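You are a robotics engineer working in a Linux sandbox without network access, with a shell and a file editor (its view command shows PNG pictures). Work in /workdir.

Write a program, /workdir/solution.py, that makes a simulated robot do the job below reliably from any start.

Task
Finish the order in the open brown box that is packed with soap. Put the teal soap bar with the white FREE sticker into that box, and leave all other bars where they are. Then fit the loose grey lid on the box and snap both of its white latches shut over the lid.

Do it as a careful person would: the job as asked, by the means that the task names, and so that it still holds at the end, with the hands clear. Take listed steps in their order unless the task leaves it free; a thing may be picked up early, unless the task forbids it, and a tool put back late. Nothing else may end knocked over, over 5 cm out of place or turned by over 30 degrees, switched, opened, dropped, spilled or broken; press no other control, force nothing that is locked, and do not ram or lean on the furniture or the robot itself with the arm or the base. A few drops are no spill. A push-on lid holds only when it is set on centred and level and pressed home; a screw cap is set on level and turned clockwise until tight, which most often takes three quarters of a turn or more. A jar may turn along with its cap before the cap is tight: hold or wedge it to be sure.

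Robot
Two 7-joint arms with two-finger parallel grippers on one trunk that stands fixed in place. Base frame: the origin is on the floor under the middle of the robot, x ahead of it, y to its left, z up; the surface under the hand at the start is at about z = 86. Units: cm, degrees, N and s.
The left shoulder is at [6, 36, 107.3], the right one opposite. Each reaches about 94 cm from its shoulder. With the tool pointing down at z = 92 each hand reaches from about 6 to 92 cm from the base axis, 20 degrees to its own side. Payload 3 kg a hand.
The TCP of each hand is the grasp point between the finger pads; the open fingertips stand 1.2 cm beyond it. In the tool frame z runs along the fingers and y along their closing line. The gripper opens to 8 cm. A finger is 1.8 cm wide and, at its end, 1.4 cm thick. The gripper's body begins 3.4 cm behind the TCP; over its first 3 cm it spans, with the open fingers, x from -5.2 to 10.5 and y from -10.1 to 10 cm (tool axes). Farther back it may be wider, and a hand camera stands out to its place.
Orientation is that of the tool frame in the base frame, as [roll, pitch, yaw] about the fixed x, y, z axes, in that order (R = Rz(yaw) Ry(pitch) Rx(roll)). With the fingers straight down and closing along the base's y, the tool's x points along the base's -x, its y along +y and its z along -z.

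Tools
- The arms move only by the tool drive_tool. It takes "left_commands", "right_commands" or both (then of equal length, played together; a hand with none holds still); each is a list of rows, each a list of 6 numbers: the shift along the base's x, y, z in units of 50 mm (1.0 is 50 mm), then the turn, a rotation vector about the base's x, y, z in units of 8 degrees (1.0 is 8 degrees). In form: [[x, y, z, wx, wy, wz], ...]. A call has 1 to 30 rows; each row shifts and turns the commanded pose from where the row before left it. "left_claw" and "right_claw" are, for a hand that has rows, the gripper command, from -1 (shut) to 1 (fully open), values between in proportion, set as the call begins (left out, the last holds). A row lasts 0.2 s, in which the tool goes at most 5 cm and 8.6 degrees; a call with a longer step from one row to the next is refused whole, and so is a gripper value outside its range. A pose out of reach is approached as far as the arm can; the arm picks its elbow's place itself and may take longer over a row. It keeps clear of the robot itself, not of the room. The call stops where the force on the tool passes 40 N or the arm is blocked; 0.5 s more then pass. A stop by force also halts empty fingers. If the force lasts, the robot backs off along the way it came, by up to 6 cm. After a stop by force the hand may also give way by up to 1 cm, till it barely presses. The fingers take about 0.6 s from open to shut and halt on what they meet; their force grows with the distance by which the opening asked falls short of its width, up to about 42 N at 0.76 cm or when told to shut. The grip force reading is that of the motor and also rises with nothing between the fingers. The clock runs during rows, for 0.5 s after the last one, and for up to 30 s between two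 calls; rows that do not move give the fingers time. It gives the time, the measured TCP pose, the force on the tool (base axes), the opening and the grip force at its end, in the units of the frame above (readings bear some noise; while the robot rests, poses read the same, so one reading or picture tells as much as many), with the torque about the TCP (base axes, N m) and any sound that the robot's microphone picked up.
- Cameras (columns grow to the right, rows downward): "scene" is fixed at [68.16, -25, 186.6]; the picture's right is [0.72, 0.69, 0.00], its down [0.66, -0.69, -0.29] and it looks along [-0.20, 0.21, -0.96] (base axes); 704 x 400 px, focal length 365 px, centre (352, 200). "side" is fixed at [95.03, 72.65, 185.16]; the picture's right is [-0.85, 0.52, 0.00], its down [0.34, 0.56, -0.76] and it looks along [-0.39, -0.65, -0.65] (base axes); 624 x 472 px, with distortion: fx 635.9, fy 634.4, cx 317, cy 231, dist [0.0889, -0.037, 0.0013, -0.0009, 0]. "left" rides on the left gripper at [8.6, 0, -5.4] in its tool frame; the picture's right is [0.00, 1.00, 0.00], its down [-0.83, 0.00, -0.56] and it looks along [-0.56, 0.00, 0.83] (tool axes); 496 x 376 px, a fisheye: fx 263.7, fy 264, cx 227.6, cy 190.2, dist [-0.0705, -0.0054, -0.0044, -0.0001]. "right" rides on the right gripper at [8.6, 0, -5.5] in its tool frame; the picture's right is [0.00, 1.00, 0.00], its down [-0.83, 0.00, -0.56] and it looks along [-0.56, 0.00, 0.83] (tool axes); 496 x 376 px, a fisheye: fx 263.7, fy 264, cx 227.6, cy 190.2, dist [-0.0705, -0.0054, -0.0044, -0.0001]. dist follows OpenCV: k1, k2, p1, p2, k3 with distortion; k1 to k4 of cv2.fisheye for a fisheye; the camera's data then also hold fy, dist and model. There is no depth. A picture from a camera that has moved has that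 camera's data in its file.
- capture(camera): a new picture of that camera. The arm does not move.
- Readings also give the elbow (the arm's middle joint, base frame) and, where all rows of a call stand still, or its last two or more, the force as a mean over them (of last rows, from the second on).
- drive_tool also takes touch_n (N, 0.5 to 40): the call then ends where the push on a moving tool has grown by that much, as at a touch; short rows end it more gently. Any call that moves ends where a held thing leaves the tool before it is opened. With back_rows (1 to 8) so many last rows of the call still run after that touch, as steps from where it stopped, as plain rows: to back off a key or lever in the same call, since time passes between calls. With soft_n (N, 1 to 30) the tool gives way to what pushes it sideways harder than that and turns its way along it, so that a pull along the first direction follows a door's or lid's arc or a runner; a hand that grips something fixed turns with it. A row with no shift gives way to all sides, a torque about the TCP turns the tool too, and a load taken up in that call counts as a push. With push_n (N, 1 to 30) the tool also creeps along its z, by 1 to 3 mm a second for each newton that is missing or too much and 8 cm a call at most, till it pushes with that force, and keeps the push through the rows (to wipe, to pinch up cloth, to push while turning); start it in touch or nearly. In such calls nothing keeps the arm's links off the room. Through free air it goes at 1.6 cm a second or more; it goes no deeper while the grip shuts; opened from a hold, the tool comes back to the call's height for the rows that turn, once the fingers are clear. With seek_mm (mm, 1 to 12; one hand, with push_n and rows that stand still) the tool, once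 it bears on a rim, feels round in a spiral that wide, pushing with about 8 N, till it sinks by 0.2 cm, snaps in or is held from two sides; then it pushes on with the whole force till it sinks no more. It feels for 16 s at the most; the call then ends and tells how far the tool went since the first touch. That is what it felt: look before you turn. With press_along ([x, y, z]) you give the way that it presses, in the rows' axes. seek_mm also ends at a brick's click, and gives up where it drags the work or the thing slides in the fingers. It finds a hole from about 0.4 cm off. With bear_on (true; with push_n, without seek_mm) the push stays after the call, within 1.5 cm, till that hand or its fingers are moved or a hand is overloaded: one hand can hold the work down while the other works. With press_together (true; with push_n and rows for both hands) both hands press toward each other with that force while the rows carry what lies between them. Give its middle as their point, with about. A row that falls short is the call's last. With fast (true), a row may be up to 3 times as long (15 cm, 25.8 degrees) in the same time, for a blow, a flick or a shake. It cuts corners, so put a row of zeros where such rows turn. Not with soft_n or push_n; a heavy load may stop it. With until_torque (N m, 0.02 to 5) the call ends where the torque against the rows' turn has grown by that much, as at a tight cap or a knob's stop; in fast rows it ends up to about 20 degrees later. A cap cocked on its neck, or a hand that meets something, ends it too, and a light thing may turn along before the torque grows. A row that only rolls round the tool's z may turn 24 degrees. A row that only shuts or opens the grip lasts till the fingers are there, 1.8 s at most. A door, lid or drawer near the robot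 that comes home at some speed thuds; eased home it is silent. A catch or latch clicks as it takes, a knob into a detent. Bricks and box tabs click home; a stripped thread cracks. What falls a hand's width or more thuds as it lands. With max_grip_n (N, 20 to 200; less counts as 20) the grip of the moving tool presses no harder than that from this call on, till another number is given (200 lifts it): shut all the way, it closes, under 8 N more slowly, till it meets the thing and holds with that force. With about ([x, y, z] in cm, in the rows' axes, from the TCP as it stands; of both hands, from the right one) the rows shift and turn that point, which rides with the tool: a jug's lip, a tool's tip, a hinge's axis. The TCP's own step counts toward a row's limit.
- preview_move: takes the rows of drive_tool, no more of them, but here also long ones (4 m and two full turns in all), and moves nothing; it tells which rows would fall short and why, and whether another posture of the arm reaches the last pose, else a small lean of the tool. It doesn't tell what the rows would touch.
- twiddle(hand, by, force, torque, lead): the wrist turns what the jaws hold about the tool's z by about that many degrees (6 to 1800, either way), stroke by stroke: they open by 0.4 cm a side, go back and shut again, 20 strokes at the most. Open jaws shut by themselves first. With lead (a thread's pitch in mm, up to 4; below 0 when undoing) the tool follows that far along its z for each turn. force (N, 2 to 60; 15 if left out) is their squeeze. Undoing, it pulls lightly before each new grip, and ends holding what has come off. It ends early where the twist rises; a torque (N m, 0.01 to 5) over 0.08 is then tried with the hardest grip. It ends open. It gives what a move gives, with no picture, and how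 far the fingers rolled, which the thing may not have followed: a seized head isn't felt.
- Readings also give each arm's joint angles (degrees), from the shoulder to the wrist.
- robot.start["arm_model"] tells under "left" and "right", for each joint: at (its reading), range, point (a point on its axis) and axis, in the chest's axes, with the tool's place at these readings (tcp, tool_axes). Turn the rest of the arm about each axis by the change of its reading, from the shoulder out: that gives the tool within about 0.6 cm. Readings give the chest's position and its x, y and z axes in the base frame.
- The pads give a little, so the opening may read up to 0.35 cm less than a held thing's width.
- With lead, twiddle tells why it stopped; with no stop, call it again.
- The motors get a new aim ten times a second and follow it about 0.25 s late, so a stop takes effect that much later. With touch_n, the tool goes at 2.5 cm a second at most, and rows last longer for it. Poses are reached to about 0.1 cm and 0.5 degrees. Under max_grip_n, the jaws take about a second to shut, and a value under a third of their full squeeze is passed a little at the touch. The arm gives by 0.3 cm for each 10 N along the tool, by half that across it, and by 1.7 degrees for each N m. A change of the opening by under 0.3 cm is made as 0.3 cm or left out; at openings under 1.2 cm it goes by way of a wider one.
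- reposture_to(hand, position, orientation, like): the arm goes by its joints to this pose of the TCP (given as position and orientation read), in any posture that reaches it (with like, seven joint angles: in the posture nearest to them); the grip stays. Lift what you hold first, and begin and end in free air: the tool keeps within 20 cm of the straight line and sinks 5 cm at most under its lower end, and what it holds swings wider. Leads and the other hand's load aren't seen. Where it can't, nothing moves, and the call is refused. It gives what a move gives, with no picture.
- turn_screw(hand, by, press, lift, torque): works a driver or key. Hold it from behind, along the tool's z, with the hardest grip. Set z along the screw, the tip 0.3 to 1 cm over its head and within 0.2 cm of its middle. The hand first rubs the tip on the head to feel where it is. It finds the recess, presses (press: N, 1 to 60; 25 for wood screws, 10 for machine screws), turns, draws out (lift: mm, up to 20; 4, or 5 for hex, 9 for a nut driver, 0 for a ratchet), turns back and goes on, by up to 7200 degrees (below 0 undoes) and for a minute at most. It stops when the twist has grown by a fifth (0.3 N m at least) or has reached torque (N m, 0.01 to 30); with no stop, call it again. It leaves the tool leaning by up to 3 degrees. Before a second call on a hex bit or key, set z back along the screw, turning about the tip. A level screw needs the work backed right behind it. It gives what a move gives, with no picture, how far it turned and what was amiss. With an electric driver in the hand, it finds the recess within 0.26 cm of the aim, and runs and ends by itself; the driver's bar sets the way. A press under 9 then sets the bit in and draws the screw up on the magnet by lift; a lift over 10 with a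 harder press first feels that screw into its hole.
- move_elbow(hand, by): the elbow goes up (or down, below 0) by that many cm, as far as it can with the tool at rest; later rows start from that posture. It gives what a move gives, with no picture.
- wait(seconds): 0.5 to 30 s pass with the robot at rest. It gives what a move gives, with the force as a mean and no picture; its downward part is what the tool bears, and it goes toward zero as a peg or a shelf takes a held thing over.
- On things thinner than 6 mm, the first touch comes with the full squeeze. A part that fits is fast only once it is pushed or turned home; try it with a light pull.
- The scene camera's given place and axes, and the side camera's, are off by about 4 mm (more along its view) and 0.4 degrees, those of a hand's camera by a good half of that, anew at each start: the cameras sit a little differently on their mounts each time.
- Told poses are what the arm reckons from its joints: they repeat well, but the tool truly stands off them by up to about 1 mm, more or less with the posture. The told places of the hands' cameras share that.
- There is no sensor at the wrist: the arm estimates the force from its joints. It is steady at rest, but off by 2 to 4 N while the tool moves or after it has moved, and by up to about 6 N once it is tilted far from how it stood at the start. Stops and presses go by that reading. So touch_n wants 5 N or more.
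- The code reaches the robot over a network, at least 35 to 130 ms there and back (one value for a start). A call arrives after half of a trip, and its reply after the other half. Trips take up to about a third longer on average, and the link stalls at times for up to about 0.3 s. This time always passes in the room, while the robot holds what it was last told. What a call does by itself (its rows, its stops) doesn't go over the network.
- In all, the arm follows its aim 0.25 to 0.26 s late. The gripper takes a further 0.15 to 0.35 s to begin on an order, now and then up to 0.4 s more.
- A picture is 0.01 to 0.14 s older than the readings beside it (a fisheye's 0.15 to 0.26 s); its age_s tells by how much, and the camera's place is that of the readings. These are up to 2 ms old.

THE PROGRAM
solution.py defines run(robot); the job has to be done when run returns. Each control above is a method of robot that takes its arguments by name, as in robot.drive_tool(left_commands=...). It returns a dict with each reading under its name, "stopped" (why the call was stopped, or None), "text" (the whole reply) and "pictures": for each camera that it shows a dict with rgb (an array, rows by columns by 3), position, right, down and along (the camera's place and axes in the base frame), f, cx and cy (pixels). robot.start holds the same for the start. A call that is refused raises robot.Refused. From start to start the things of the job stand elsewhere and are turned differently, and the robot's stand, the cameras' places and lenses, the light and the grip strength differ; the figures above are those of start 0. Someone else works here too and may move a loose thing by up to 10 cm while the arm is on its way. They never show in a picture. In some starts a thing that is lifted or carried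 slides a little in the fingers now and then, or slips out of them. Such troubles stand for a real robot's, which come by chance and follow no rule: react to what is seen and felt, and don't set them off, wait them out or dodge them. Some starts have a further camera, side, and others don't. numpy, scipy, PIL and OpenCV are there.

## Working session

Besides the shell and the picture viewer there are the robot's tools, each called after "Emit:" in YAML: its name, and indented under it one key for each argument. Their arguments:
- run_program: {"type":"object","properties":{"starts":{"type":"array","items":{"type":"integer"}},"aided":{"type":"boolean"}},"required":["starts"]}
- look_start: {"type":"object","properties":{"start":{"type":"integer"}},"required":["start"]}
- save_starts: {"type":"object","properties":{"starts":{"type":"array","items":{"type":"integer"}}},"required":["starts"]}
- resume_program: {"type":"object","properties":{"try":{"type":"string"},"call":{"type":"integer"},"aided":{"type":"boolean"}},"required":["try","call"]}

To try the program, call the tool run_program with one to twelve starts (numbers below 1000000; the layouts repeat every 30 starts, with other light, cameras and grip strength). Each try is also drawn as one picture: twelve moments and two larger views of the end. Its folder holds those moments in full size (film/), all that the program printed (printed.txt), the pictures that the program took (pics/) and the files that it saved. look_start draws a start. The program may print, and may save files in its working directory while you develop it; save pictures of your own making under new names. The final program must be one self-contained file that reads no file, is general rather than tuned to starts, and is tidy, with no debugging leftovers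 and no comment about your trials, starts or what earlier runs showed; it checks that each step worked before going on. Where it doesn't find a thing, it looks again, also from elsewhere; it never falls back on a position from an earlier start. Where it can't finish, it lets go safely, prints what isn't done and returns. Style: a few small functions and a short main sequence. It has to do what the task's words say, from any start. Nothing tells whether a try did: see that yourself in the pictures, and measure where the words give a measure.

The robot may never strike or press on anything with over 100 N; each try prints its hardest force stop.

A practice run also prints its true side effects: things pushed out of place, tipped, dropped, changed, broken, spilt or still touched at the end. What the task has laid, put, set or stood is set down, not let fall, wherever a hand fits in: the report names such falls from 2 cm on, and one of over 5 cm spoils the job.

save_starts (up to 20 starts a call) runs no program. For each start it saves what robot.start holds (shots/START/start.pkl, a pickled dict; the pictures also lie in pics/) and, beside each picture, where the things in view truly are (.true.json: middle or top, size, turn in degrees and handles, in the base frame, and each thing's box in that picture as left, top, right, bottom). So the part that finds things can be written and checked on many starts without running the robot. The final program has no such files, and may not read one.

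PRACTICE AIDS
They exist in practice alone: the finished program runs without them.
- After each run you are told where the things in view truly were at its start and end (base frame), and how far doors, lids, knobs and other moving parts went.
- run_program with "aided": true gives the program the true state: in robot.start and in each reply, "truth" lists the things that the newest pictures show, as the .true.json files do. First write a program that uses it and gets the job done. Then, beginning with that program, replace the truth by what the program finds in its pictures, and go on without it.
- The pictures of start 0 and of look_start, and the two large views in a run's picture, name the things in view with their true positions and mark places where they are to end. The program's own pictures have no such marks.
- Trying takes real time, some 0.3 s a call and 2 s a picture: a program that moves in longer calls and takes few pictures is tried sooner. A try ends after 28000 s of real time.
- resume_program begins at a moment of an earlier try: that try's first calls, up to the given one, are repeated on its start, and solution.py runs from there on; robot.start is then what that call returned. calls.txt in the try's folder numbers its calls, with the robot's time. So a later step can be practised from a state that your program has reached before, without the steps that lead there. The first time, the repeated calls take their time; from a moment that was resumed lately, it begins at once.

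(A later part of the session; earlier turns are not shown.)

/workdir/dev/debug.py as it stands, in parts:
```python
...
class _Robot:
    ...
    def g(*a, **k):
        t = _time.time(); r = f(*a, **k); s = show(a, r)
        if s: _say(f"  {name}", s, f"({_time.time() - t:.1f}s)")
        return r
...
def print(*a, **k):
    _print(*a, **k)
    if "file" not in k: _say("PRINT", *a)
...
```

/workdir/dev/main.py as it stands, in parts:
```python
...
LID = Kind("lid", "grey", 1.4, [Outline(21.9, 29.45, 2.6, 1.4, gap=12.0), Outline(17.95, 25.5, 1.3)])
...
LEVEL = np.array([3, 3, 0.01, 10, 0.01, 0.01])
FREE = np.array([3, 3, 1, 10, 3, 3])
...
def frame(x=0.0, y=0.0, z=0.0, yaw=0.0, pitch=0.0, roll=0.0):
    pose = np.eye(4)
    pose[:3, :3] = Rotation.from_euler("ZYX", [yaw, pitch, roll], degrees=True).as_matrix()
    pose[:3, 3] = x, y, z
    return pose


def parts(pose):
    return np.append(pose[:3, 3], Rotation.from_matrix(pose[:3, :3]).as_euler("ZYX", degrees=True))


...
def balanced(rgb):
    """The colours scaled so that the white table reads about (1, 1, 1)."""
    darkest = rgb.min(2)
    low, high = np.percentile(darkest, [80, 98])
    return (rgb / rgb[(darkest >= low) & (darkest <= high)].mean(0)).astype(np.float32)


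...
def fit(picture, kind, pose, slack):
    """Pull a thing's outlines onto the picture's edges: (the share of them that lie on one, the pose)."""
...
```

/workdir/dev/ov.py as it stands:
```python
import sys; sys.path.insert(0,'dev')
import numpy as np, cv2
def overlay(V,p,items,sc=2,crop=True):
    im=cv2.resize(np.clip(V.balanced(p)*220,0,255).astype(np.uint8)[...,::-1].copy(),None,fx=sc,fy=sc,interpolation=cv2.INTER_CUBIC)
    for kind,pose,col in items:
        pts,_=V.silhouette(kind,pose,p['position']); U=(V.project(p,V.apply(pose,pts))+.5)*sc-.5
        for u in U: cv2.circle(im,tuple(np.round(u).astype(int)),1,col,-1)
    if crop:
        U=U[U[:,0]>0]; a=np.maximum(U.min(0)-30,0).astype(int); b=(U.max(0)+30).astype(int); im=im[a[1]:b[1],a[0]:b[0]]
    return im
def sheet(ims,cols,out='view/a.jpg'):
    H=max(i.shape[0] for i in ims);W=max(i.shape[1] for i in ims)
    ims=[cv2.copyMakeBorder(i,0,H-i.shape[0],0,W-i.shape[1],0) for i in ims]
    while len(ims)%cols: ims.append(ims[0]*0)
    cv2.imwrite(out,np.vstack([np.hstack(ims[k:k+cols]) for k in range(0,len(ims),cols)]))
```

```bash
cd /workdir && cat > dev/lg.sh <<'E'
#!/bin/bash
# compact log view
sed -E -e 's/ \| (left|right) box-? ?\[[^]]*\] -?[0-9.]+ ?//g; s/stopped in//; s/the force on the tool changed by as much as[^]]*/TOUCH/; s/; the commanded pose is now the measured one//; s/ \{\}//; s/ drive//; s/, -?0\.0, -?0\.0\]/]/; s/storage b/box/; s/stickered/bar/; s/box lid/lid/; s/, /,/g' "$@" | cut -c1-230
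E
chmod +x dev/lg.sh; for s in 33 35 39 51; do echo == $s; dev/lg.sh runs/010_start$s/log.txt | grep -m1 -B5 -A6 PRINT; done; echo == 56; dev/lg.sh runs/010_start56/log.txt | grep -B3 -A2 "40"| grep -B3 -A2 " row.*[^H]\]$"
```

```text
== 33
 left n=1 {'left_claw': -1.0} t 30.6 [70.91,22.3,87.99] [180.0,-0.1,-160.7] F [-0.1,0.2,0.6] op 6.05 el [29.6,30.99,129.3] 
 left n=4 t 32.0 [70.89,22.32,96.02] [179.9,-0.1,-160.7] F [-0.3,1.1,-1.8] op 6.05 el [26.9,31.59,132.01] 
 left n=16 t 35.9 [59.91,14.48,104.93] [-179.9,0.1,92.7] F [-0.8,0.4,-1.6] op 6.05 el [17.4,32.42,137.72] 
 left n=10 t 40.5 [60.6,-2.95,105.04] [-180.0,0.1,92.2] F [-1.5,-0.4,-1.2] op 6.05 el [34.62,37.28,122.9] 
 left n=3 t 41.4 [60.61,-2.91,105.05] [-179.9,0.1,92.2] F [-1.4,-0.3,-1.1] op 6.05 el [34.62,37.28,122.9] 
PRINT pack_bar: the left hand did not get there (out of reach)
 left n=1 t 42.2 [60.61,-2.91,105.0] [-179.9,0.1,92.2] F [-1.4,-0.3,-1.0] op 6.05 el [34.62,37.28,122.9] 
 left n=16 t 46.0 [70.85,22.31,105.0] [180.0,-0.3,-160.9] F [-0.2,0.3,-0.8] op 6.05 el [29.7,46.79,127.0] 
 left n=6 t 47.9 [70.86,22.31,90.94] [-179.9,-0.1,-160.9] F [-1.3,0.2,0.0] op 6.05 el [32.32,48.4,122.11] 
 left n=9 {'touch_n': 6} t 50.5 [70.99,22.34,88.01] [179.9,0.0,-160.6] F [-1.2,0.1,1.0] op 6.05 el [32.99,48.09,121.1] [" row 9 (left hand): TOUCH]
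 left n=1 {'left_claw': 0.8125} t 51.6 [70.99,22.34,88.0] [179.9,0.0,-160.6] F [-1.6,0.0,1.0] op 7.25 el [32.99,48.09,121.1] 
 left n=3 t 52.8 [70.96,22.42,96.01] [179.9,0.0,-160.6] F [-0.6,0.2,-0.4] op 7.25 el [31.2,47.91,124.3] 
== 35
 left n=1 {'left_claw': -1.0} t 25.5 [44.45,22.0,87.9] [179.9,-0.3,150.5] F [-0.1,-0.7,2.0] op 6.05 el [12.99,33.41,139.1] 
 left n=4 t 26.9 [44.39,21.97,95.91] [179.9,-0.3,150.6] F [2.2,-0.9,-2.6] op 6.05 el [6.43,35.5,140.0] 
 left n=10 t 29.4 [64.95,14.74,104.97] [179.8,-0.1,92.4] F [0.5,-0.7,-2.6] op 6.05 el [21.0,30.89,135.8] 
 left n=10 t 34.1 [65.57,-3.59,104.96] [-179.8,0.1,92.4] F [0.3,0.3,-0.3] op 6.05 el [35.22,33.3,121.7] 
 left n=2 t 34.8 [65.57,-3.55,104.97] [-179.8,0.1,92.4] F [0.4,0.5,-0.5] op 6.05 el [35.22,33.3,121.7] 
PRINT pack_bar: the left hand did not get there (out of reach)
 left n=1 t 35.6 [65.57,-3.57,105.01] [-179.8,0.2,92.5] F [-0.8,-2.9,-0.6] op 6.05 el [35.41,33.4,121.21] 
 left n=14 t 39.0 [44.4,22.1,105.04] [179.7,0.0,150.3] F [0.8,-0.8,-0.9] op 6.05 el [15.4,60.19,127.1] 
 left n=6 t 40.7 [44.51,21.99,90.83] [-179.9,-0.5,150.3] F [0.6,-0.2,0.2] op 6.05 el [19.3,59.39,125.81] 
 left n=9 {'touch_n': 6} t 43.2 [44.4,21.94,87.89] [-179.9,-0.4,150.3] F [1.9,-0.4,2.4] op 6.05 el [20.51,58.9,125.51] [" row 9 (left hand): TOUCH]
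 left n=1 {'left_claw': 0.8125} t 44.2 [44.4,21.94,87.89] [-179.9,-0.4,150.3] F [1.3,-0.3,1.9] op 7.26 el [20.51,58.9,125.51] 
 left n=3 t 45.4 [44.43,21.99,95.94] [-179.9,-0.3,150.3] F [-0.2,-1.3,-0.8] op 7.26 el [17.29,59.79,126.6] 
== 39
 left n=1 {'left_claw': -1.0} t 25.9 [39.37,30.79,87.92] [-179.9,0.0,154.0] F [-1.2,0.2,1.1] op 6.07 el [7.3,36.0,139.89] 
 left n=4 t 27.3 [39.36,30.75,95.86] [-179.9,-0.1,154.0] F [-1.5,-0.3,-2.0] op 6.07 el [-1.02,37.42,139.21] 
 left n=13 t 30.5 [64.62,14.99,105.0] [179.9,0.1,92.1] F [0.4,0.2,-0.7] op 6.07 el [20.72,30.88,136.0] 
 left n=10 t 35.3 [65.15,-3.49,105.0] [180.0,-0.1,91.8] F [-0.6,0.2,-1.1] op 6.07 el [35.41,33.8,121.29] 
 left n=2 t 36.1 [65.15,-3.46,105.01] [180.0,0.0,91.8] F [-0.6,0.2,-1.2] op 6.07 el [35.41,33.8,121.29] 
PRINT pack_bar: the left hand did not get there (out of reach)
 left n=1 t 36.9 [65.15,-3.46,105.01] [180.0,0.0,91.8] F [-0.6,0.3,-1.2] op 6.07 el [35.41,33.8,121.29] 
 left n=18 t 41.8 [39.44,30.67,104.98] [179.9,-0.2,153.7] F [0.1,-0.8,-1.3] op 6.07 el [5.89,64.79,122.71] 
 left n=6 t 43.6 [39.39,30.73,90.99] [180.0,0.2,154.1] F [-1.3,-0.3,-0.4] op 6.07 el [7.88,65.09,121.99] 
 left n=9 {'touch_n': 6} t 46.0 [39.44,30.8,88.19] [-180.0,0.5,154.1] F [-0.6,-0.2,-0.2] op 6.07 el [9.01,65.2,121.6] [" row 9 (left hand): TOUCH]
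 left n=1 {'left_claw': 0.8175000000000001} t 47.7 [39.36,30.85,88.19] [180.0,0.0,154.1] F [-1.2,0.4,0.0] op 7.26 el [9.09,65.2,121.71] 
 left n=3 t 48.9 [39.33,30.92,96.29] [180.0,0.1,154.1] F [-1.3,0.0,-0.6] op 7.26 el [6.2,65.09,122.11] 
== 51
 left n=1 {'left_claw': -1.0} t 31.4 [49.16,37.61,87.86] [-179.7,-0.2,53.3] F [-0.5,1.3,0.1] op 6.06 el [15.21,35.62,138.59] 
 left n=4 t 32.8 [49.16,37.62,95.95] [-179.6,-0.2,53.3] F [-0.6,0.7,-2.9] op 6.06 el [8.6,39.9,139.6] 
 left n=12 t 36.2 [65.68,14.65,104.82] [179.9,0.1,92.4] F [-0.6,0.5,-1.8] op 6.06 el [20.48,27.29,135.2] 
 left n=10 t 41.3 [66.52,-3.59,105.0] [-180.0,0.1,92.9] F [-1.2,-0.3,-2.0] op 6.06 el [34.11,31.7,123.4] 
 left n=2 t 42.1 [66.53,-3.58,105.04] [-180.0,0.1,92.9] F [-1.1,0.1,-2.3] op 6.06 el [34.11,31.7,123.4] 
PRINT pack_bar: the left hand did not get there (out of reach)
 left n=1 t 43.0 [66.53,-3.57,104.99] [-180.0,0.1,92.9] F [-1.0,0.1,-2.5] op 6.06 el [34.11,31.7,123.4] 
 left n=18 t 47.2 [49.1,37.65,104.98] [-179.9,-0.1,53.4] F [-0.9,-0.6,-2.7] op 6.06 el [8.91,63.8,124.18] 
 left n=6 t 49.1 [49.21,37.55,90.84] [-179.4,-0.5,52.9] F [-1.1,-0.5,-1.5] op 6.06 el [11.7,64.9,121.4] 
 left n=9 {'touch_n': 6} t 51.7 [49.14,37.62,87.87] [-179.9,-0.3,53.5] F [-0.5,-0.4,-0.4] op 6.06 el [12.29,65.08,120.8] [" row 9 (left hand): TOUCH]
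 left n=1 {'left_claw': 0.815} t 53.0 [49.14,37.62,87.87] [-179.9,-0.3,53.5] F [-1.1,-0.4,-0.7] op 7.27 el [12.29,65.08,120.8] 
 left n=3 t 54.2 [49.09,37.64,95.92] [-180.0,-0.3,53.5] F [-0.8,-0.2,-0.6] op 7.27 el [10.0,64.51,122.69] 
== 56
```

```bash
cd /workdir && for s in 32 47 39; do echo == $s; dev/lg.sh runs/010_start$s/log.txt | grep -m1 -B4 -A9 "left the tool"; done; echo == 42;  dev/lg.sh runs/010_start42/log.txt | grep -m1 -B9 -A9 PRINT
```

```text
== 32
 left n=1 t 26.2 [59.22,37.36,92.18] [-179.7,0.2,35.0] F [0.7,-1.9,0.9] op 8.0 el [19.61,34.8,136.99] 
 left n=11 {'touch_n': 8} t 29.1 [59.18,37.35,87.84] [179.8,0.0,34.9] F [-1.3,-1.9,3.7] op 8.0 el [22.09,34.21,135.7] 
 left n=1 {'left_claw': -1.0} t 30.8 [59.18,37.35,87.84] [179.8,0.0,34.9] F [-1.2,-1.9,3.5] op 6.05 el [22.08,34.28,135.71] 
 left n=4 t 32.2 [59.15,37.37,95.82] [179.9,0.0,34.9] F [0.0,1.1,-0.1] op 6.05 el [17.39,35.41,137.91] 
 left n=9 t 34.5 [64.61,21.71,103.81] [-179.8,-0.3,85.6] F [-1.0,-0.8,1.2] op 0.0 el [19.6,31.61,136.69] ['heard: thud',' row 8 (left hand): the held thing left the tool']
PRINT pack_bar: the left hand did not get there ( row 8 (left hand): the held thing left the tool)
 left n=1 {'left_claw': -0.7} t 35.7 [64.61,21.7,103.82] [-179.9,-0.3,85.5] F [-1.1,-1.1,2.0] op 1.2 el [19.6,31.61,136.69] 
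 left n=3 t 37.0 [64.57,21.7,111.83] [-179.9,-0.3,85.5] F [-0.3,0.5,0.7] op 1.2 el [18.09,32.3,137.4] 
 left n=16 t 40.8 [47.96,23.94,122.97] [179.9,-15.2,-179.9] F [-0.7,-1.8,1.0] op 1.2 el [7.6,36.5,139.9] 
 right n=1 t 41.6 [48.02,-13.99,123.0] [179.9,-15.1,-179.9] F [-1.0,-0.8,0.3] op 8.0 el [10.11,-33.29,139.58] 
LOOK 09_left bar [63.3,23.9,87.0] -104.0 0 | box [68.7,-8.2,93.0] -88.0 0 | lid [44.0,-5.0,86.7] -90.0 0
LOOK 10_right bar [63.3,23.9,87.0] -104.0 0 | box [68.7,-8.2,93.0] -88.0 0 | lid [44.0,-5.0,86.7] -90.0 0
LOOK 11_scene bar [63.3,23.9,87.0] -104.0 0 | box [68.7,-8.2,93.0] -88.0 0 | lid [44.0,-5.0,86.7] -90.0 0
  locate box [68.4,-8.12,100.0,2.46] (11.7s)
== 47
 left n=1 t 24.2 [76.55,27.96,92.03] [179.8,0.4,140.6] F [-0.4,0.4,0.3] op 7.99 el [31.5,33.51,127.5] 
 left n=11 {'touch_n': 8} t 27.0 [76.55,27.94,87.82] [-179.8,-0.1,140.1] F [0.4,0.2,0.0] op 7.99 el [32.82,33.4,125.7] 
 left n=1 {'left_claw': -1.0} t 28.8 [76.55,27.97,87.84] [-179.8,0.0,140.1] F [0.4,-1.0,0.6] op 6.08 el [32.82,33.4,125.7] 
 left n=4 t 30.2 [76.53,28.01,95.81] [-179.7,-0.1,140.1] F [0.0,0.0,-1.4] op 6.08 el [30.69,33.6,128.52] 
 left n=7 t 32.7 [69.64,19.48,105.03] [179.8,0.1,92.3] F [0.1,-0.4,-0.2] op 1.06 el [24.39,32.91,134.1] ['heard: thud',' row 7 (left hand): the held thing left the tool']
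PRINT pack_bar: the left hand did not get there ( row 7 (left hand): the held thing left the tool)
 left n=1 t 33.5 [69.64,19.5,105.01] [179.8,0.1,92.3] F [0.0,-0.6,-0.4] op 0.0 el [24.39,32.91,134.1] 
 left n=7 t 35.5 [76.5,27.92,105.05] [-179.7,0.1,140.3] F [-0.6,0.2,0.7] op 0.0 el [29.1,33.92,130.3] 
 left n=6 t 37.4 [76.62,27.98,90.77] [-179.8,0.1,140.1] F [-1.3,-1.1,1.0] op 0.0 el [32.11,33.81,126.8] 
 left n=9 {'touch_n': 6} t 39.8 [76.54,27.96,87.33] [-179.7,0.1,140.1] F [-0.9,-1.7,-0.2] op 0.0 el [32.98,33.71,125.59] 
 left n=1 {'left_claw': -0.7} t 41.1 [76.54,27.99,87.35] [-180.0,-0.1,139.8] F [0.1,0.0,-0.4] op 1.2 el [33.0,33.6,125.51] 
 left n=3 t 42.3 [76.53,27.98,95.33] [-179.9,-0.2,139.8] F [0.5,0.5,-1.8] op 1.2 el [30.8,33.78,128.41] 
 left n=5 t 44.0 [76.49,27.99,113.01] [-180.0,-0.1,139.8] F [-1.7,-0.2,-1.1] op 1.2 el [28.92,33.89,130.51] 
 right n=1 t 44.8 [47.93,-13.95,123.04] [-179.9,-14.9,179.9] F [1.2,-1.7,-0.4] op 7.99 el [10.01,-33.31,139.6] 
== 39
 left n=1 t 167.5 [39.95,31.43,92.08] [-179.7,-0.1,154.0] F [0.6,0.0,-0.1] op 7.94 el [7.8,66.09,119.79] 
 left n=11 {'touch_n': 8} t 170.3 [39.97,31.5,87.9] [179.8,-0.1,153.9] F [-0.7,0.2,-0.3] op 7.94 el [9.19,66.02,119.79] 
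 left n=1 {'left_claw': -1.0} t 172.0 [39.95,31.49,87.91] [179.9,-0.1,153.9] F [-0.5,0.9,0.1] op 6.07 el [9.19,66.02,119.79] 
 left n=4 t 173.4 [39.97,31.44,95.92] [179.9,-0.2,153.9] F [-0.7,0.1,-2.3] op 6.07 el [7.02,65.9,120.5] 
 left n=13 t 176.3 [60.18,17.71,103.33] [180.0,-0.2,103.3] F [-0.3,0.2,-1.2] op 0.0 el [28.9,53.9,122.1] ['heard: thud',' row 11 (left hand): the held thing left the tool']
PRINT pack_bar: the left hand did not get there ( row 11 (left hand): the held thing left the tool)
 left n=1 {'left_claw': -0.7} t 177.5 [60.17,17.71,103.32] [180.0,-0.2,103.3] F [-0.5,0.0,-1.3] op 1.21 el [28.89,53.91,122.21] 
 left n=3 t 178.7 [60.17,17.75,111.3] [180.0,-0.2,103.3] F [-0.3,-1.2,-0.5] op 1.21 el [28.19,52.49,124.69] 
PRINT Not done: put the bar in the box,fit the lid,shut the left latch,shut the right latch
== 42
 left n=6 t 16.1 [31.78,15.83,110.94] [179.9,0.3,155.9] F [-0.5,-1.8,0.0] op 8.01 el [-9.42,40.4,135.82] 
 left n=3 t 17.3 [31.78,15.89,102.19] [-180.0,0.2,155.9] F [-1.1,-2.5,1.6] op 8.01 el [-7.3,39.31,137.0] 
LOOK 07_left bar [31.8,16.5,87.0] -25.0 0 | box [63.7,-8.2,93.0] -88.0 0 | lid [39.0,-5.0,86.7] -90.0 0
  locate bar [31.66,16.53,88.1,-114.78] (0.3s)
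 left n=3 t 18.8 [31.64,16.56,92.1] [-179.7,-0.3,155.4] F [-0.2,-2.2,0.1] op 8.01 el [-0.59,36.11,139.31] 
LOOK 08_left bar [35.0,20.0,87.0] -23.0 0 | box [63.7,-8.2,93.0] -88.0 0 | lid [39.0,-5.0,86.7] -90.0 0
  locate bar [31.58,16.6,88.1,-115.21] (0.5s)
 left n=1 t 20.1 [31.62,16.46,92.06] [179.8,-0.1,154.4] F [-0.9,-2.1,-1.6] op 8.01 el [-0.59,36.11,139.31] 
 left n=11 {'touch_n': 8} t 22.5 [31.57,16.6,89.3] [179.8,0.1,154.8] F [-0.2,-0.6,1.3] op 8.01 el [2.21,34.69,139.7] [" row 9 (left hand): TOUCH]
PRINT pack_bar: a finger landed on something
 left n=6 t 24.3 [31.55,16.64,112.99] [180.0,0.2,154.7] F [-0.6,-3.0,-1.7] op 8.01 el [-10.11,40.8,135.31] 
 left n=6 t 26.1 [47.96,24.02,123.06] [180.0,-15.1,-179.6] F [-0.9,-3.0,0.1] op 8.01 el [7.29,35.21,139.89] 
 right n=1 t 26.9 [48.05,-14.01,122.99] [-179.8,-14.9,-179.9] F [1.2,-0.3,-1.7] op 8.01 el [10.12,-33.3,139.6] 
LOOK 09_left bar [36.4,21.5,87.0] -23.0 0 | box [63.7,-8.2,93.0] -88.0 0 | lid [39.0,-5.0,86.7] -90.0 0
LOOK 10_right bar [36.4,21.5,87.0] -23.0 0 | box [63.7,-8.2,93.0] -88.0 0 | lid [39.0,-5.0,86.7] -90.0 0
LOOK 11_scene bar [36.4,21.5,87.0] -23.0 0 | box [63.7,-8.2,93.0] -88.0 0 | lid [39.0,-5.0,86.7] -90.0 0
  locate box [63.35,-8.62,100.0,2.2] (8.9s)
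 right n=1 t 32.0 [47.99,-13.94,122.98] [179.7,-15.3,179.7] F [1.0,-1.0,-1.8] op 8.01 el [10.12,-33.3,139.6] 
 left n=1 t 32.9 [48.08,23.95,123.01] [179.9,-15.1,179.8] F [-1.3,-3.5,0.8] op 8.01 el [7.4,35.18,139.89] 
```

```bash
cd /workdir && dev/lg.sh runs/010_start47/log.txt | awk '/locate lid/{f=1} f' | sed -E 's/ el \[[^]]*\]//; s/bar \[[^]]*\] [-0-9.]+ [0-9]+ \| //' | head -48; echo == 56; dev/lg.sh runs/010_start56/log.txt | grep -n "row" | cut -c1-260
```

```text
  locate lid [48.28,-4.84,87.4,0.18] (7.4s)
 left n=17 t 113.3 [70.27,8.16,120.97] [-179.8,15.3,92.0] F [0.8,0.3,-0.9] op 7.28 
LOOK 24_left box [73.7,-8.3,93.0] -88.0 0 | lid [49.0,-5.0,86.7] -90.0 0
  locate box [73.51,-7.39,99.99,2.41] (0.9s)
LOOK 25_left box [73.7,-8.3,93.0] -88.0 0 | lid [49.0,-5.0,86.7] -90.0 0
  fit box 1.00 [73.46,-7.51,99.67,2.37,-0.02,0.54] (0.1s)
 right n=1 {'right_claw': 0.19999999999999996} t 115.8 [47.97,-14.01,122.99] [-179.9,-14.9,-179.9] F [1.6,-2.6,2.8] op 4.8 
 right n=16 t 119.7 [45.24,-8.83,111.46] [179.7,-0.1,-89.6] F [1.8,0.0,2.8] op 4.8 
LOOK 26_right box [73.7,-8.3,93.0] -88.0 0 | lid [49.0,-5.0,86.7] -90.0 0
  locate lid [49.37,-5.35,87.4,-0.31] (1.1s)
 right n=6 t 122.7 [39.36,-5.36,91.45] [-179.8,-0.2,-90.4] F [0.8,-0.2,1.8] op 4.8 
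LOOK 27_right box [73.7,-8.3,93.0] -88.0 0 | lid [49.0,-5.0,86.7] -90.0 0
LOOK 28_left box [73.7,-8.3,93.0] -88.0 0 | lid [49.0,-5.0,86.7] -90.0 0
LOOK 29_scene box [73.7,-8.3,93.0] -88.0 0 | lid [49.0,-5.0,86.7] -90.0 0
 right n=9 {'touch_n': 8} t 125.6 [39.41,-5.3,87.97] [-179.9,0.3,-90.4] F [1.0,-2.0,1.5] op 4.8 
 right n=1 {'right_claw': -1.0} t 126.9 [39.4,-5.3,87.97] [180.0,0.3,-90.4] F [1.3,-2.1,1.4] op 2.18 
 right n=9 t 129.3 [39.43,-5.32,104.96] [179.9,0.3,-90.4] F [1.5,-1.1,-0.6] op 2.18 
 right n=13 t 132.5 [63.5,-7.89,105.02] [-179.7,0.6,-87.8] F [-0.1,-1.8,-0.4] op 2.18 
 right n=2 t 133.6 [63.46,-7.88,102.88] [-179.6,0.3,-87.7] F [3.7,0.3,0.0] op 2.18 
LOOK 30_left box [73.7,-8.3,93.0] -88.0 0 | lid [73.4,-7.2,101.1] -88.0 2
  fit lid 0.57 [73.3,-9.06,100.95,3.43,-0.24,2.14] (0.1s)
 right n=2 t 135.1 [63.62,-6.13,104.34] [179.7,-1.1,-88.7] F [0.7,-0.4,-0.2] op 2.18 
LOOK 31_left box [73.7,-8.3,93.0] -88.0 0 | lid [73.6,-5.7,102.4] -89.0 3
  fit lid 0.54 [73.59,-7.39,102.19,3.34,1.73,1.87] (0.1s)
 right n=1 t 136.1 [63.44,-6.03,104.32] [-178.5,-2.2,-89.3] F [0.9,-1.3,-1.5] op 2.18 
 right n=9 {'touch_n': 8} t 138.4 [63.52,-6.03,101.96] [-178.4,-2.3,-89.8] F [0.9,-0.1,2.0] op 2.18 [" row 8 (right hand): TOUCH]
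 right n=2 t 139.4 [63.38,-6.06,104.26] [-178.5,-2.8,-89.8] F [2.8,-1.7,-0.8] op 2.18 
LOOK 32_left box [73.7,-8.3,93.0] -88.0 0 | lid [73.4,-5.8,102.9] -90.0 1
  fit lid 0.56 [73.36,-7.6,102.56,2.36,-1.86,2.55] (0.2s)
 right n=1 t 140.6 [63.59,-5.93,104.46] [179.7,-4.7,-89.7] F [0.5,-0.2,-0.6] op 2.18 
LOOK 33_left box [73.7,-8.3,93.0] -88.0 0 | lid [73.5,-5.7,102.7] -90.0 4
  fit lid 0.54 [73.57,-7.26,102.68,2.14,1.36,0.12] (0.2s)
 right n=1 t 141.8 [63.38,-6.19,103.97] [-178.9,-4.6,-89.8] F [1.9,0.1,-1.8] op 2.18 
 right n=9 {'touch_n': 8} t 144.1 [63.51,-6.18,101.95] [-178.9,-3.6,-89.8] F [0.3,0.7,0.8] op 2.18 [" row 8 (right hand): TOUCH]
 right n=2 t 145.1 [63.65,-6.25,104.03] [-179.1,-4.7,-89.2] F [0.2,-0.9,0.3] op 2.18 
LOOK 34_left box [73.7,-8.3,93.0] -88.0 0 | lid [73.6,-5.9,102.6] -89.0 2
  fit lid 0.54 [73.69,-7.59,102.62,2.35,0.4,1.12] (0.1s)
 right n=1 t 146.2 [63.61,-6.15,103.77] [-178.7,-5.1,-89.3] F [0.0,-1.3,-0.9] op 2.18 
LOOK 35_left box [73.7,-8.3,93.0] -88.0 0 | lid [73.6,-5.8,102.4] -89.0 2
  fit lid 0.56 [73.64,-7.58,102.56,1.8,0.61,-0.15] (0.1s)
 right n=1 t 147.3 [63.71,-6.18,103.65] [-177.9,-4.5,-88.8] F [1.7,-1.1,0.6] op 2.18 
 right n=9 {'touch_n': 8} t 149.3 [63.69,-6.12,101.96] [-177.9,-4.0,-88.7] F [0.7,0.4,1.6] op 2.18 [" row 7 (right hand): TOUCH]
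 right n=1 t 150.1 [63.06,-6.31,103.51] [-178.2,-4.8,-88.8] F [1.1,0.2,-0.6] op 2.18 
LOOK 36_left box [73.7,-8.3,93.0] -88.0 0 | lid [73.1,-5.8,102.3] -89.0 2
  fit lid 0.53 [73.08,-7.49,102.13,3.04,-1.57,1.72] (0.1s)
 right n=1 t 151.3 [63.23,-6.17,104.19] [-179.6,-6.0,-89.2] F [0.8,-0.9,-1.6] op 2.17 
LOOK 37_left box [73.7,-8.3,93.0] -88.0 0 | lid [73.2,-5.9,101.9] -89.0 5
  fit lid 0.53 [72.98,-7.73,101.87,1.96,0.66,-0.37] (0.2s)
== 56
31: left n=23 {'touch_n': 6} t 47.3 [71.24,-2.95,96.61] [180.0,0.0,92.9] F [-0.1,0.0,-0.5] op 6.08 el [30.62,21.91,123.4] [" row 19 (left hand): TOUCH]
56: right n=9 {'touch_n': 8} t 81.0 [39.12,-4.63,87.88] [179.8,0.2,-90.1] F [0.2,-1.0,0.3] op 4.8 el [14.52,-29.21,138.1] [" row 9 (right hand): TOUCH]
67: right n=9 {'touch_n': 8} t 93.5 [63.61,-8.25,100.8] [-180.0,0.4,-87.5] F [0.8,-1.2,-2.6] op 2.18 el [22.91,-29.4,134.5] ['heard: snap'," row 9 (right hand): TOUCH]
80: left n=3 {'touch_n': 15} t 115.8 [72.94,5.06,102.14] [-179.7,45.4,92.3] F [-0.2,2.8,-0.2] op 0.06 el [28.49,30.31,130.21] ['heard: click','stops so far: 1,the hardest at 40 N',' row 3 (left hand): the force on the tool passed its
```

```bash
cd /workdir && cat > dev/h.py <<'E'
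import sys,glob,pickle,re; sys.path.insert(0,'dev')
import main as V
from main import *
from ov import *
def L(f):
    p=pickle.load(open(f,'rb')); return dict(p,raw=p['rgb'],rgb=balanced(p['rgb']))
def hand(p,h):
    s=p['state']; return frame(*s[h+'_position'],*s[h+'_orientation'][::-1])@frame(pitch=180)
def T(p,n):
    for t in p['truth']:
        if t['name']==n: return t
def tpose(t,kind): 
    c=t['centre']; return frame(c[0],c[1],c[2]+kind.height/2,(t['yaw']+180)%180-90)
def f6(p): return np.round(parts(p),2).tolist()
E
sed -i 's/V.balanced(p)/p["rgb"]/' dev/ov.py
python - <<'E'
import sys; sys.path.insert(0,'dev')
from h import *
ims=[]
for n in (30,31,33,37):
    p=L(f'runs/010_start47/{n}_left.pkl'); g=hand(p,'right')@inv(frame(-10,0,.5,yaw=90))
    print(n,T(p,'box lid'),f6(g))
    res=[]
    for y in (-1.5,0,1.5):
        for z in (0,-1.2):
            sh,q=fit(p,LID,g@frame(0,y,z),FREE); res.append((sh,q)); print('   ',y,z,round(sh,2),f6(q))
    ims.append(overlay(V,p,[(LID,max(res,key=lambda r:r[0])[1],(0,0,255))],2.5))
sheet(ims,2)
E
dev/lg.sh runs/010_start47/log.txt | grep -E "LOOK .*left.*lid \[7|fit lid|PRINT|heard" | sed -E 's/bar \[[^]]*\] [-0-9.]+ [0-9]+ \| //; s/box \[[^]]*\] [-0-9.]+ [0-9]+ \| //' | tail -n +17 | cut -c1-120 | paste - - | tail -24
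```

```text
LOOK 39_left lid [73.3,-5.7,102.3] -89.0 2	  fit lid 0.54 [73.38,-7.4,102.11,3.29,-2.42,2.04] (0.1s)
LOOK 40_left lid [73.4,-6.0,102.8] -89.0 1	  fit lid 0.52 [73.47,-7.8,102.54,2.57,-1.15,2.36] (0.1s)
LOOK 41_left lid [73.4,-6.0,102.7] -89.0 3	  fit lid 0.54 [73.37,-7.67,102.47,2.61,-0.69,0.73] (0.1s)
PRINT fit_lid: the lid did not snap onto the box	LOOK 51_left lid [73.4,-7.3,101.0] -88.0 3
  fit lid 0.52 [73.38,-9.21,101.36,2.31,3.23,-0.56] (0.1s)	LOOK 52_left lid [73.5,-5.5,101.9] -88.0 0
  fit lid 0.55 [73.42,-7.42,101.9,3.25,-0.94,2.33] (0.1s)	LOOK 53_left lid [73.5,-5.6,102.4] -89.0 2
  fit lid 0.55 [73.53,-7.38,102.17,3.23,-0.15,2.36] (0.2s)	LOOK 54_left lid [73.5,-5.8,102.7] -90.0 3
  fit lid 0.57 [73.44,-7.61,102.28,2.67,-1.89,1.29] (0.1s)	LOOK 55_left lid [73.8,-5.6,103.2] -90.0 1
  fit lid 0.52 [73.75,-7.61,102.89,1.99,-0.61,3.64] (0.2s)	LOOK 56_left lid [73.8,-5.5,102.7] -90.0 3
  fit lid 0.55 [73.82,-7.19,102.68,2.21,1.08,0.17] (0.1s)	LOOK 57_left lid [73.1,-5.9,102.5] -90.0 1
  fit lid 0.56 [73.22,-7.41,102.59,1.66,2.02,1.32] (0.1s)	LOOK 58_left lid [73.1,-6.0,102.2] -89.0 2
  fit lid 0.58 [73.13,-7.6,102.09,2.99,-1.67,1.63] (0.2s)	LOOK 59_left lid [73.4,-5.6,102.7] -89.0 1
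  fit lid 0.55 [73.43,-7.23,102.55,2.61,-0.11,2.53] (0.1s)	LOOK 60_left lid [73.4,-5.6,102.5] -89.0 3
  fit lid 0.54 [73.42,-7.14,102.53,2.38,0.46,0.0] (0.1s)	LOOK 61_left lid [73.4,-6.3,102.4] -90.0 2
  fit lid 0.54 [73.41,-8.24,102.16,2.35,-0.64,2.15] (0.1s)	LOOK 62_left lid [73.4,-5.8,102.6] -90.0 4
  fit lid 0.53 [73.49,-7.51,102.42,2.18,-0.96,0.32] (0.1s)	PRINT fit_lid: the lid did not snap onto the box
LOOK 72_left lid [73.5,-7.2,101.7] -88.0 1	  fit lid 0.77 [73.25,-6.46,102.04,2.23,0.43,0.35] (0.1s)
LOOK 73_left lid [73.7,-8.2,102.2] -88.0 0	  fit lid 0.77 [73.45,-7.55,102.49,2.1,-0.31,0.68] (0.1s)
LOOK 74_left lid [73.7,-8.2,102.2] -88.0 1	  fit lid 0.74 [73.43,-7.51,102.41,2.04,0.87,0.07] (0.2s)
LOOK 75_left lid [73.7,-8.3,102.3] -88.0 0	  fit lid 0.76 [73.42,-7.6,102.5,2.05,-0.71,0.38] (0.1s)
 right n=9 {'touch_n': 8} t 306.1 [63.78,-9.02,100.81] [179.6,0.1,-88.0] F [-2.5,-1.5,0.7] op 2.18 el [23.0,-29.69,134.5	LOOK 76_left lid [73.7,-8.2,99.6] -88.0 0
  fit lid 1.00 [73.54,-7.53,99.91,2.23,0.05,0.11] (0.1s)	 left n=3 {'touch_n': 15} t 329.0 [72.93,5.53,102.32] [179.2,45.4,91.9] F [2.3,-0.3,-2.1] op 0.0 el [28.91,32.49,130.41]
LOOK 77_left lid [73.7,-8.3,99.6] -88.0 0	 right n=7 {'touch_n': 15} t 349.3 [73.9,-20.7,102.44] [179.7,45.2,-87.8] F [-0.8,-0.4,0.8] op 0.0 el [28.8,-37.4,130.61
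PRINT Done.	Traceback (most recent call last):
  File "<stdin>", line 5, in <module>
  File "/workdir/dev/h.py", line 8, in hand
    s=p['state']; return frame(*s[h+'_position'],*s[h+'_orientation'][::-1])@frame(pitch=180)
                                ~^^^^^^^^^^^^^^^
KeyError: 'right_position'
```

View /workdir/view/a.jpg

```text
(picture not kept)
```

```bash
cd /workdir && cat >> dev/h.py <<'E'
def hands(run):
    """picture name -> {hand: pose} from the log"""
    cur={}; out={}
    for l in open(f'runs/{run}/log.txt'):
        m=re.match(r' drive (\w+) .* t \S+ (\[.*?\]) (\[.*?\]) F',l)
        if m: cur[m[1]]=frame(*eval(m[2]),*eval(m[3])[::-1])@frame(pitch=180)
        if l.startswith('LOOK'): out[l.split()[1]]=dict(cur)
    return out
E
python - <<'E'
import sys; sys.path.insert(0,'dev')
from h import *
H=hands('010_start47')
for n in (30,31,33,37,51,72):
    p=L(f'runs/010_start47/{n}_left.pkl'); g=H[f'{n}_left']['right']@inv(frame(-10,0,.5,yaw=90))
    t=T(p,'box lid'); print(n,t['centre'],t['tilt'],f6(g))
    for x,y in ((0,0),(0,1.5),(0,-1.5)):
        sh,q=fit(p,LID,g@frame(x,y),FREE); print('   ',x,y,round(sh,2),f6(q))
# accuracy of box estimates from both watch poses
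for run in sorted(glob.glob('runs/0[01][09]_start*')):
    fs=sorted(glob.glob(run+'/[0-9]*_*t.pkl'))[-2:]
    ps=[L(f) for f in fs]
    if not all(T(p,'box lid') and T(p,'box lid')['centre'][2]>99 for p in ps): continue
    e=[]
    for p in ps:
        tr=tpose(T(p,'box lid'),LID); e.append([(fit(p,LID,tr,s)[1]-tr)[:3,3] for s in (LEVEL,FREE)])
    e=np.array(e); print(run[-8:],'level',e[:,0,:2].round(2).tolist(),'mean',e[:,0,:2].mean(0).round(2),'free',e[:,1].round(2).tolist(),'mean',e[:,1].mean(0).round(2))
E
```

```text
30 [73.4, -7.2, 101.1] 2 [73.46, -7.48, 102.45, 2.3, -0.4, 0.3]
    0 0 0.57 [73.3, -9.06, 100.95, 3.43, -0.24, 2.14]
    0 1.5 0.77 [73.31, -6.39, 101.45, 2.17, 3.62, -0.57]
    0 -1.5 0.52 [73.27, -9.15, 101.42, 2.01, 1.93, -0.71]
31 [73.6, -5.7, 102.4] 3 [73.61, -5.91, 103.79, 1.29, 0.3, -1.1]
    0 0 0.72 [73.39, -4.88, 103.08, 0.14, 5.35, -3.37]
    0 1.5 0.82 [73.37, -4.9, 102.73, 1.2, 3.45, -1.72]
    0 -1.5 0.51 [73.38, -7.54, 103.14, 0.12, 4.69, -3.42]
33 [73.5, -5.7, 102.7] 4 [73.59, -5.92, 103.91, 0.28, 0.3, -4.7]
    0 0 0.71 [73.43, -4.82, 103.55, -1.28, 5.35, -5.16]
    0 1.5 0.71 [73.44, -4.81, 103.55, -1.22, 5.33, -5.03]
    0 -1.5 0.52 [73.34, -7.44, 103.49, -0.85, 3.49, -4.47]
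37 [73.2, -5.9, 101.9] 5 [73.23, -6.08, 103.76, 0.84, -0.4, -6.0]
    0 0 0.66 [73.06, -5.02, 103.0, -1.59, 7.67, -6.02]
    0 1.5 0.69 [73.08, -5.06, 102.74, -0.79, 6.71, -4.92]
    0 -1.5 0.49 [73.08, -7.58, 103.15, -1.64, 7.6, -6.04]
51 [73.4, -7.3, 101.0] 3 [73.48, -7.55, 102.51, 2.3, -0.3, 0.2]
    0 0 0.52 [73.38, -9.21, 101.36, 2.31, 3.23, -0.56]
    0 1.5 0.77 [73.24, -6.54, 101.26, 2.35, 2.52, -0.69]
    0 -1.5 0.52 [73.33, -9.2, 101.37, 2.15, 2.75, -0.89]
72 [73.5, -7.2, 101.7] 1 [73.5, -7.62, 102.47, 2.1, 0.4, 0.2]
    0 0 0.77 [73.25, -6.46, 102.04, 2.23, 0.43, 0.35]
    0 1.5 0.77 [73.25, -6.46, 102.04, 2.23, 0.41, 0.37]
    0 -1.5 0.54 [73.4, -9.09, 102.08, 2.17, 1.26, 0.58]
_start13 level [[-0.68, 0.45], [0.06, -0.14]] mean [-0.31  0.15] free [[-0.66, 0.36, -0.09], [0.05, -0.16, 0.07]] mean [-0.31  0.1  -0.01]
9_start4 level [[-0.0, 0.34], [0.12, -0.35]] mean [ 0.06 -0.  ] free [[0.01, 0.17, -0.23], [0.13, -0.33, -0.04]] mean [ 0.07 -0.08 -0.13]
_start32 level [[-0.19, 0.01], [0.06, -0.17]] mean [-0.07 -0.08] free [[-0.16, -0.26, -0.55], [-0.03, 0.05, -0.57]] mean [-0.09 -0.11 -0.56]
_start42 level [[-0.19, 0.63], [-0.05, -0.33]] mean [-0.12  0.15] free [[-0.19, 0.58, -0.06], [-0.05, -0.16, -0.28]] mean [-0.12  0.21 -0.17]
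_start45 level [[-0.31, 0.11], [0.09, -0.31]] mean [-0.11 -0.1 ] free [[-0.24, -0.2, -0.29], [0.05, -0.2, -0.13]] mean [-0.09 -0.2  -0.21]
_start47 level [[-0.32, 0.97], [0.32, -0.53]] mean [0.   0.22] free [[-0.23, 0.75, -0.44], [0.33, -0.35, -0.23]] mean [ 0.05  0.2  -0.33]
_start52 level [[-0.18, -0.21], [0.08, -0.03]] mean [-0.05 -0.12] free [[-0.18, -0.06, 0.14], [0.07, -0.12, 0.12]] mean [-0.06 -0.09  0.13]
_start56 level [[-0.32, 0.29], [0.04, 0.45]] mean [-0.14  0.37] free [[-0.26, 0.08, -0.42], [0.0, 0.31, 0.17]] mean [-0.13  0.2  -0.12]
```

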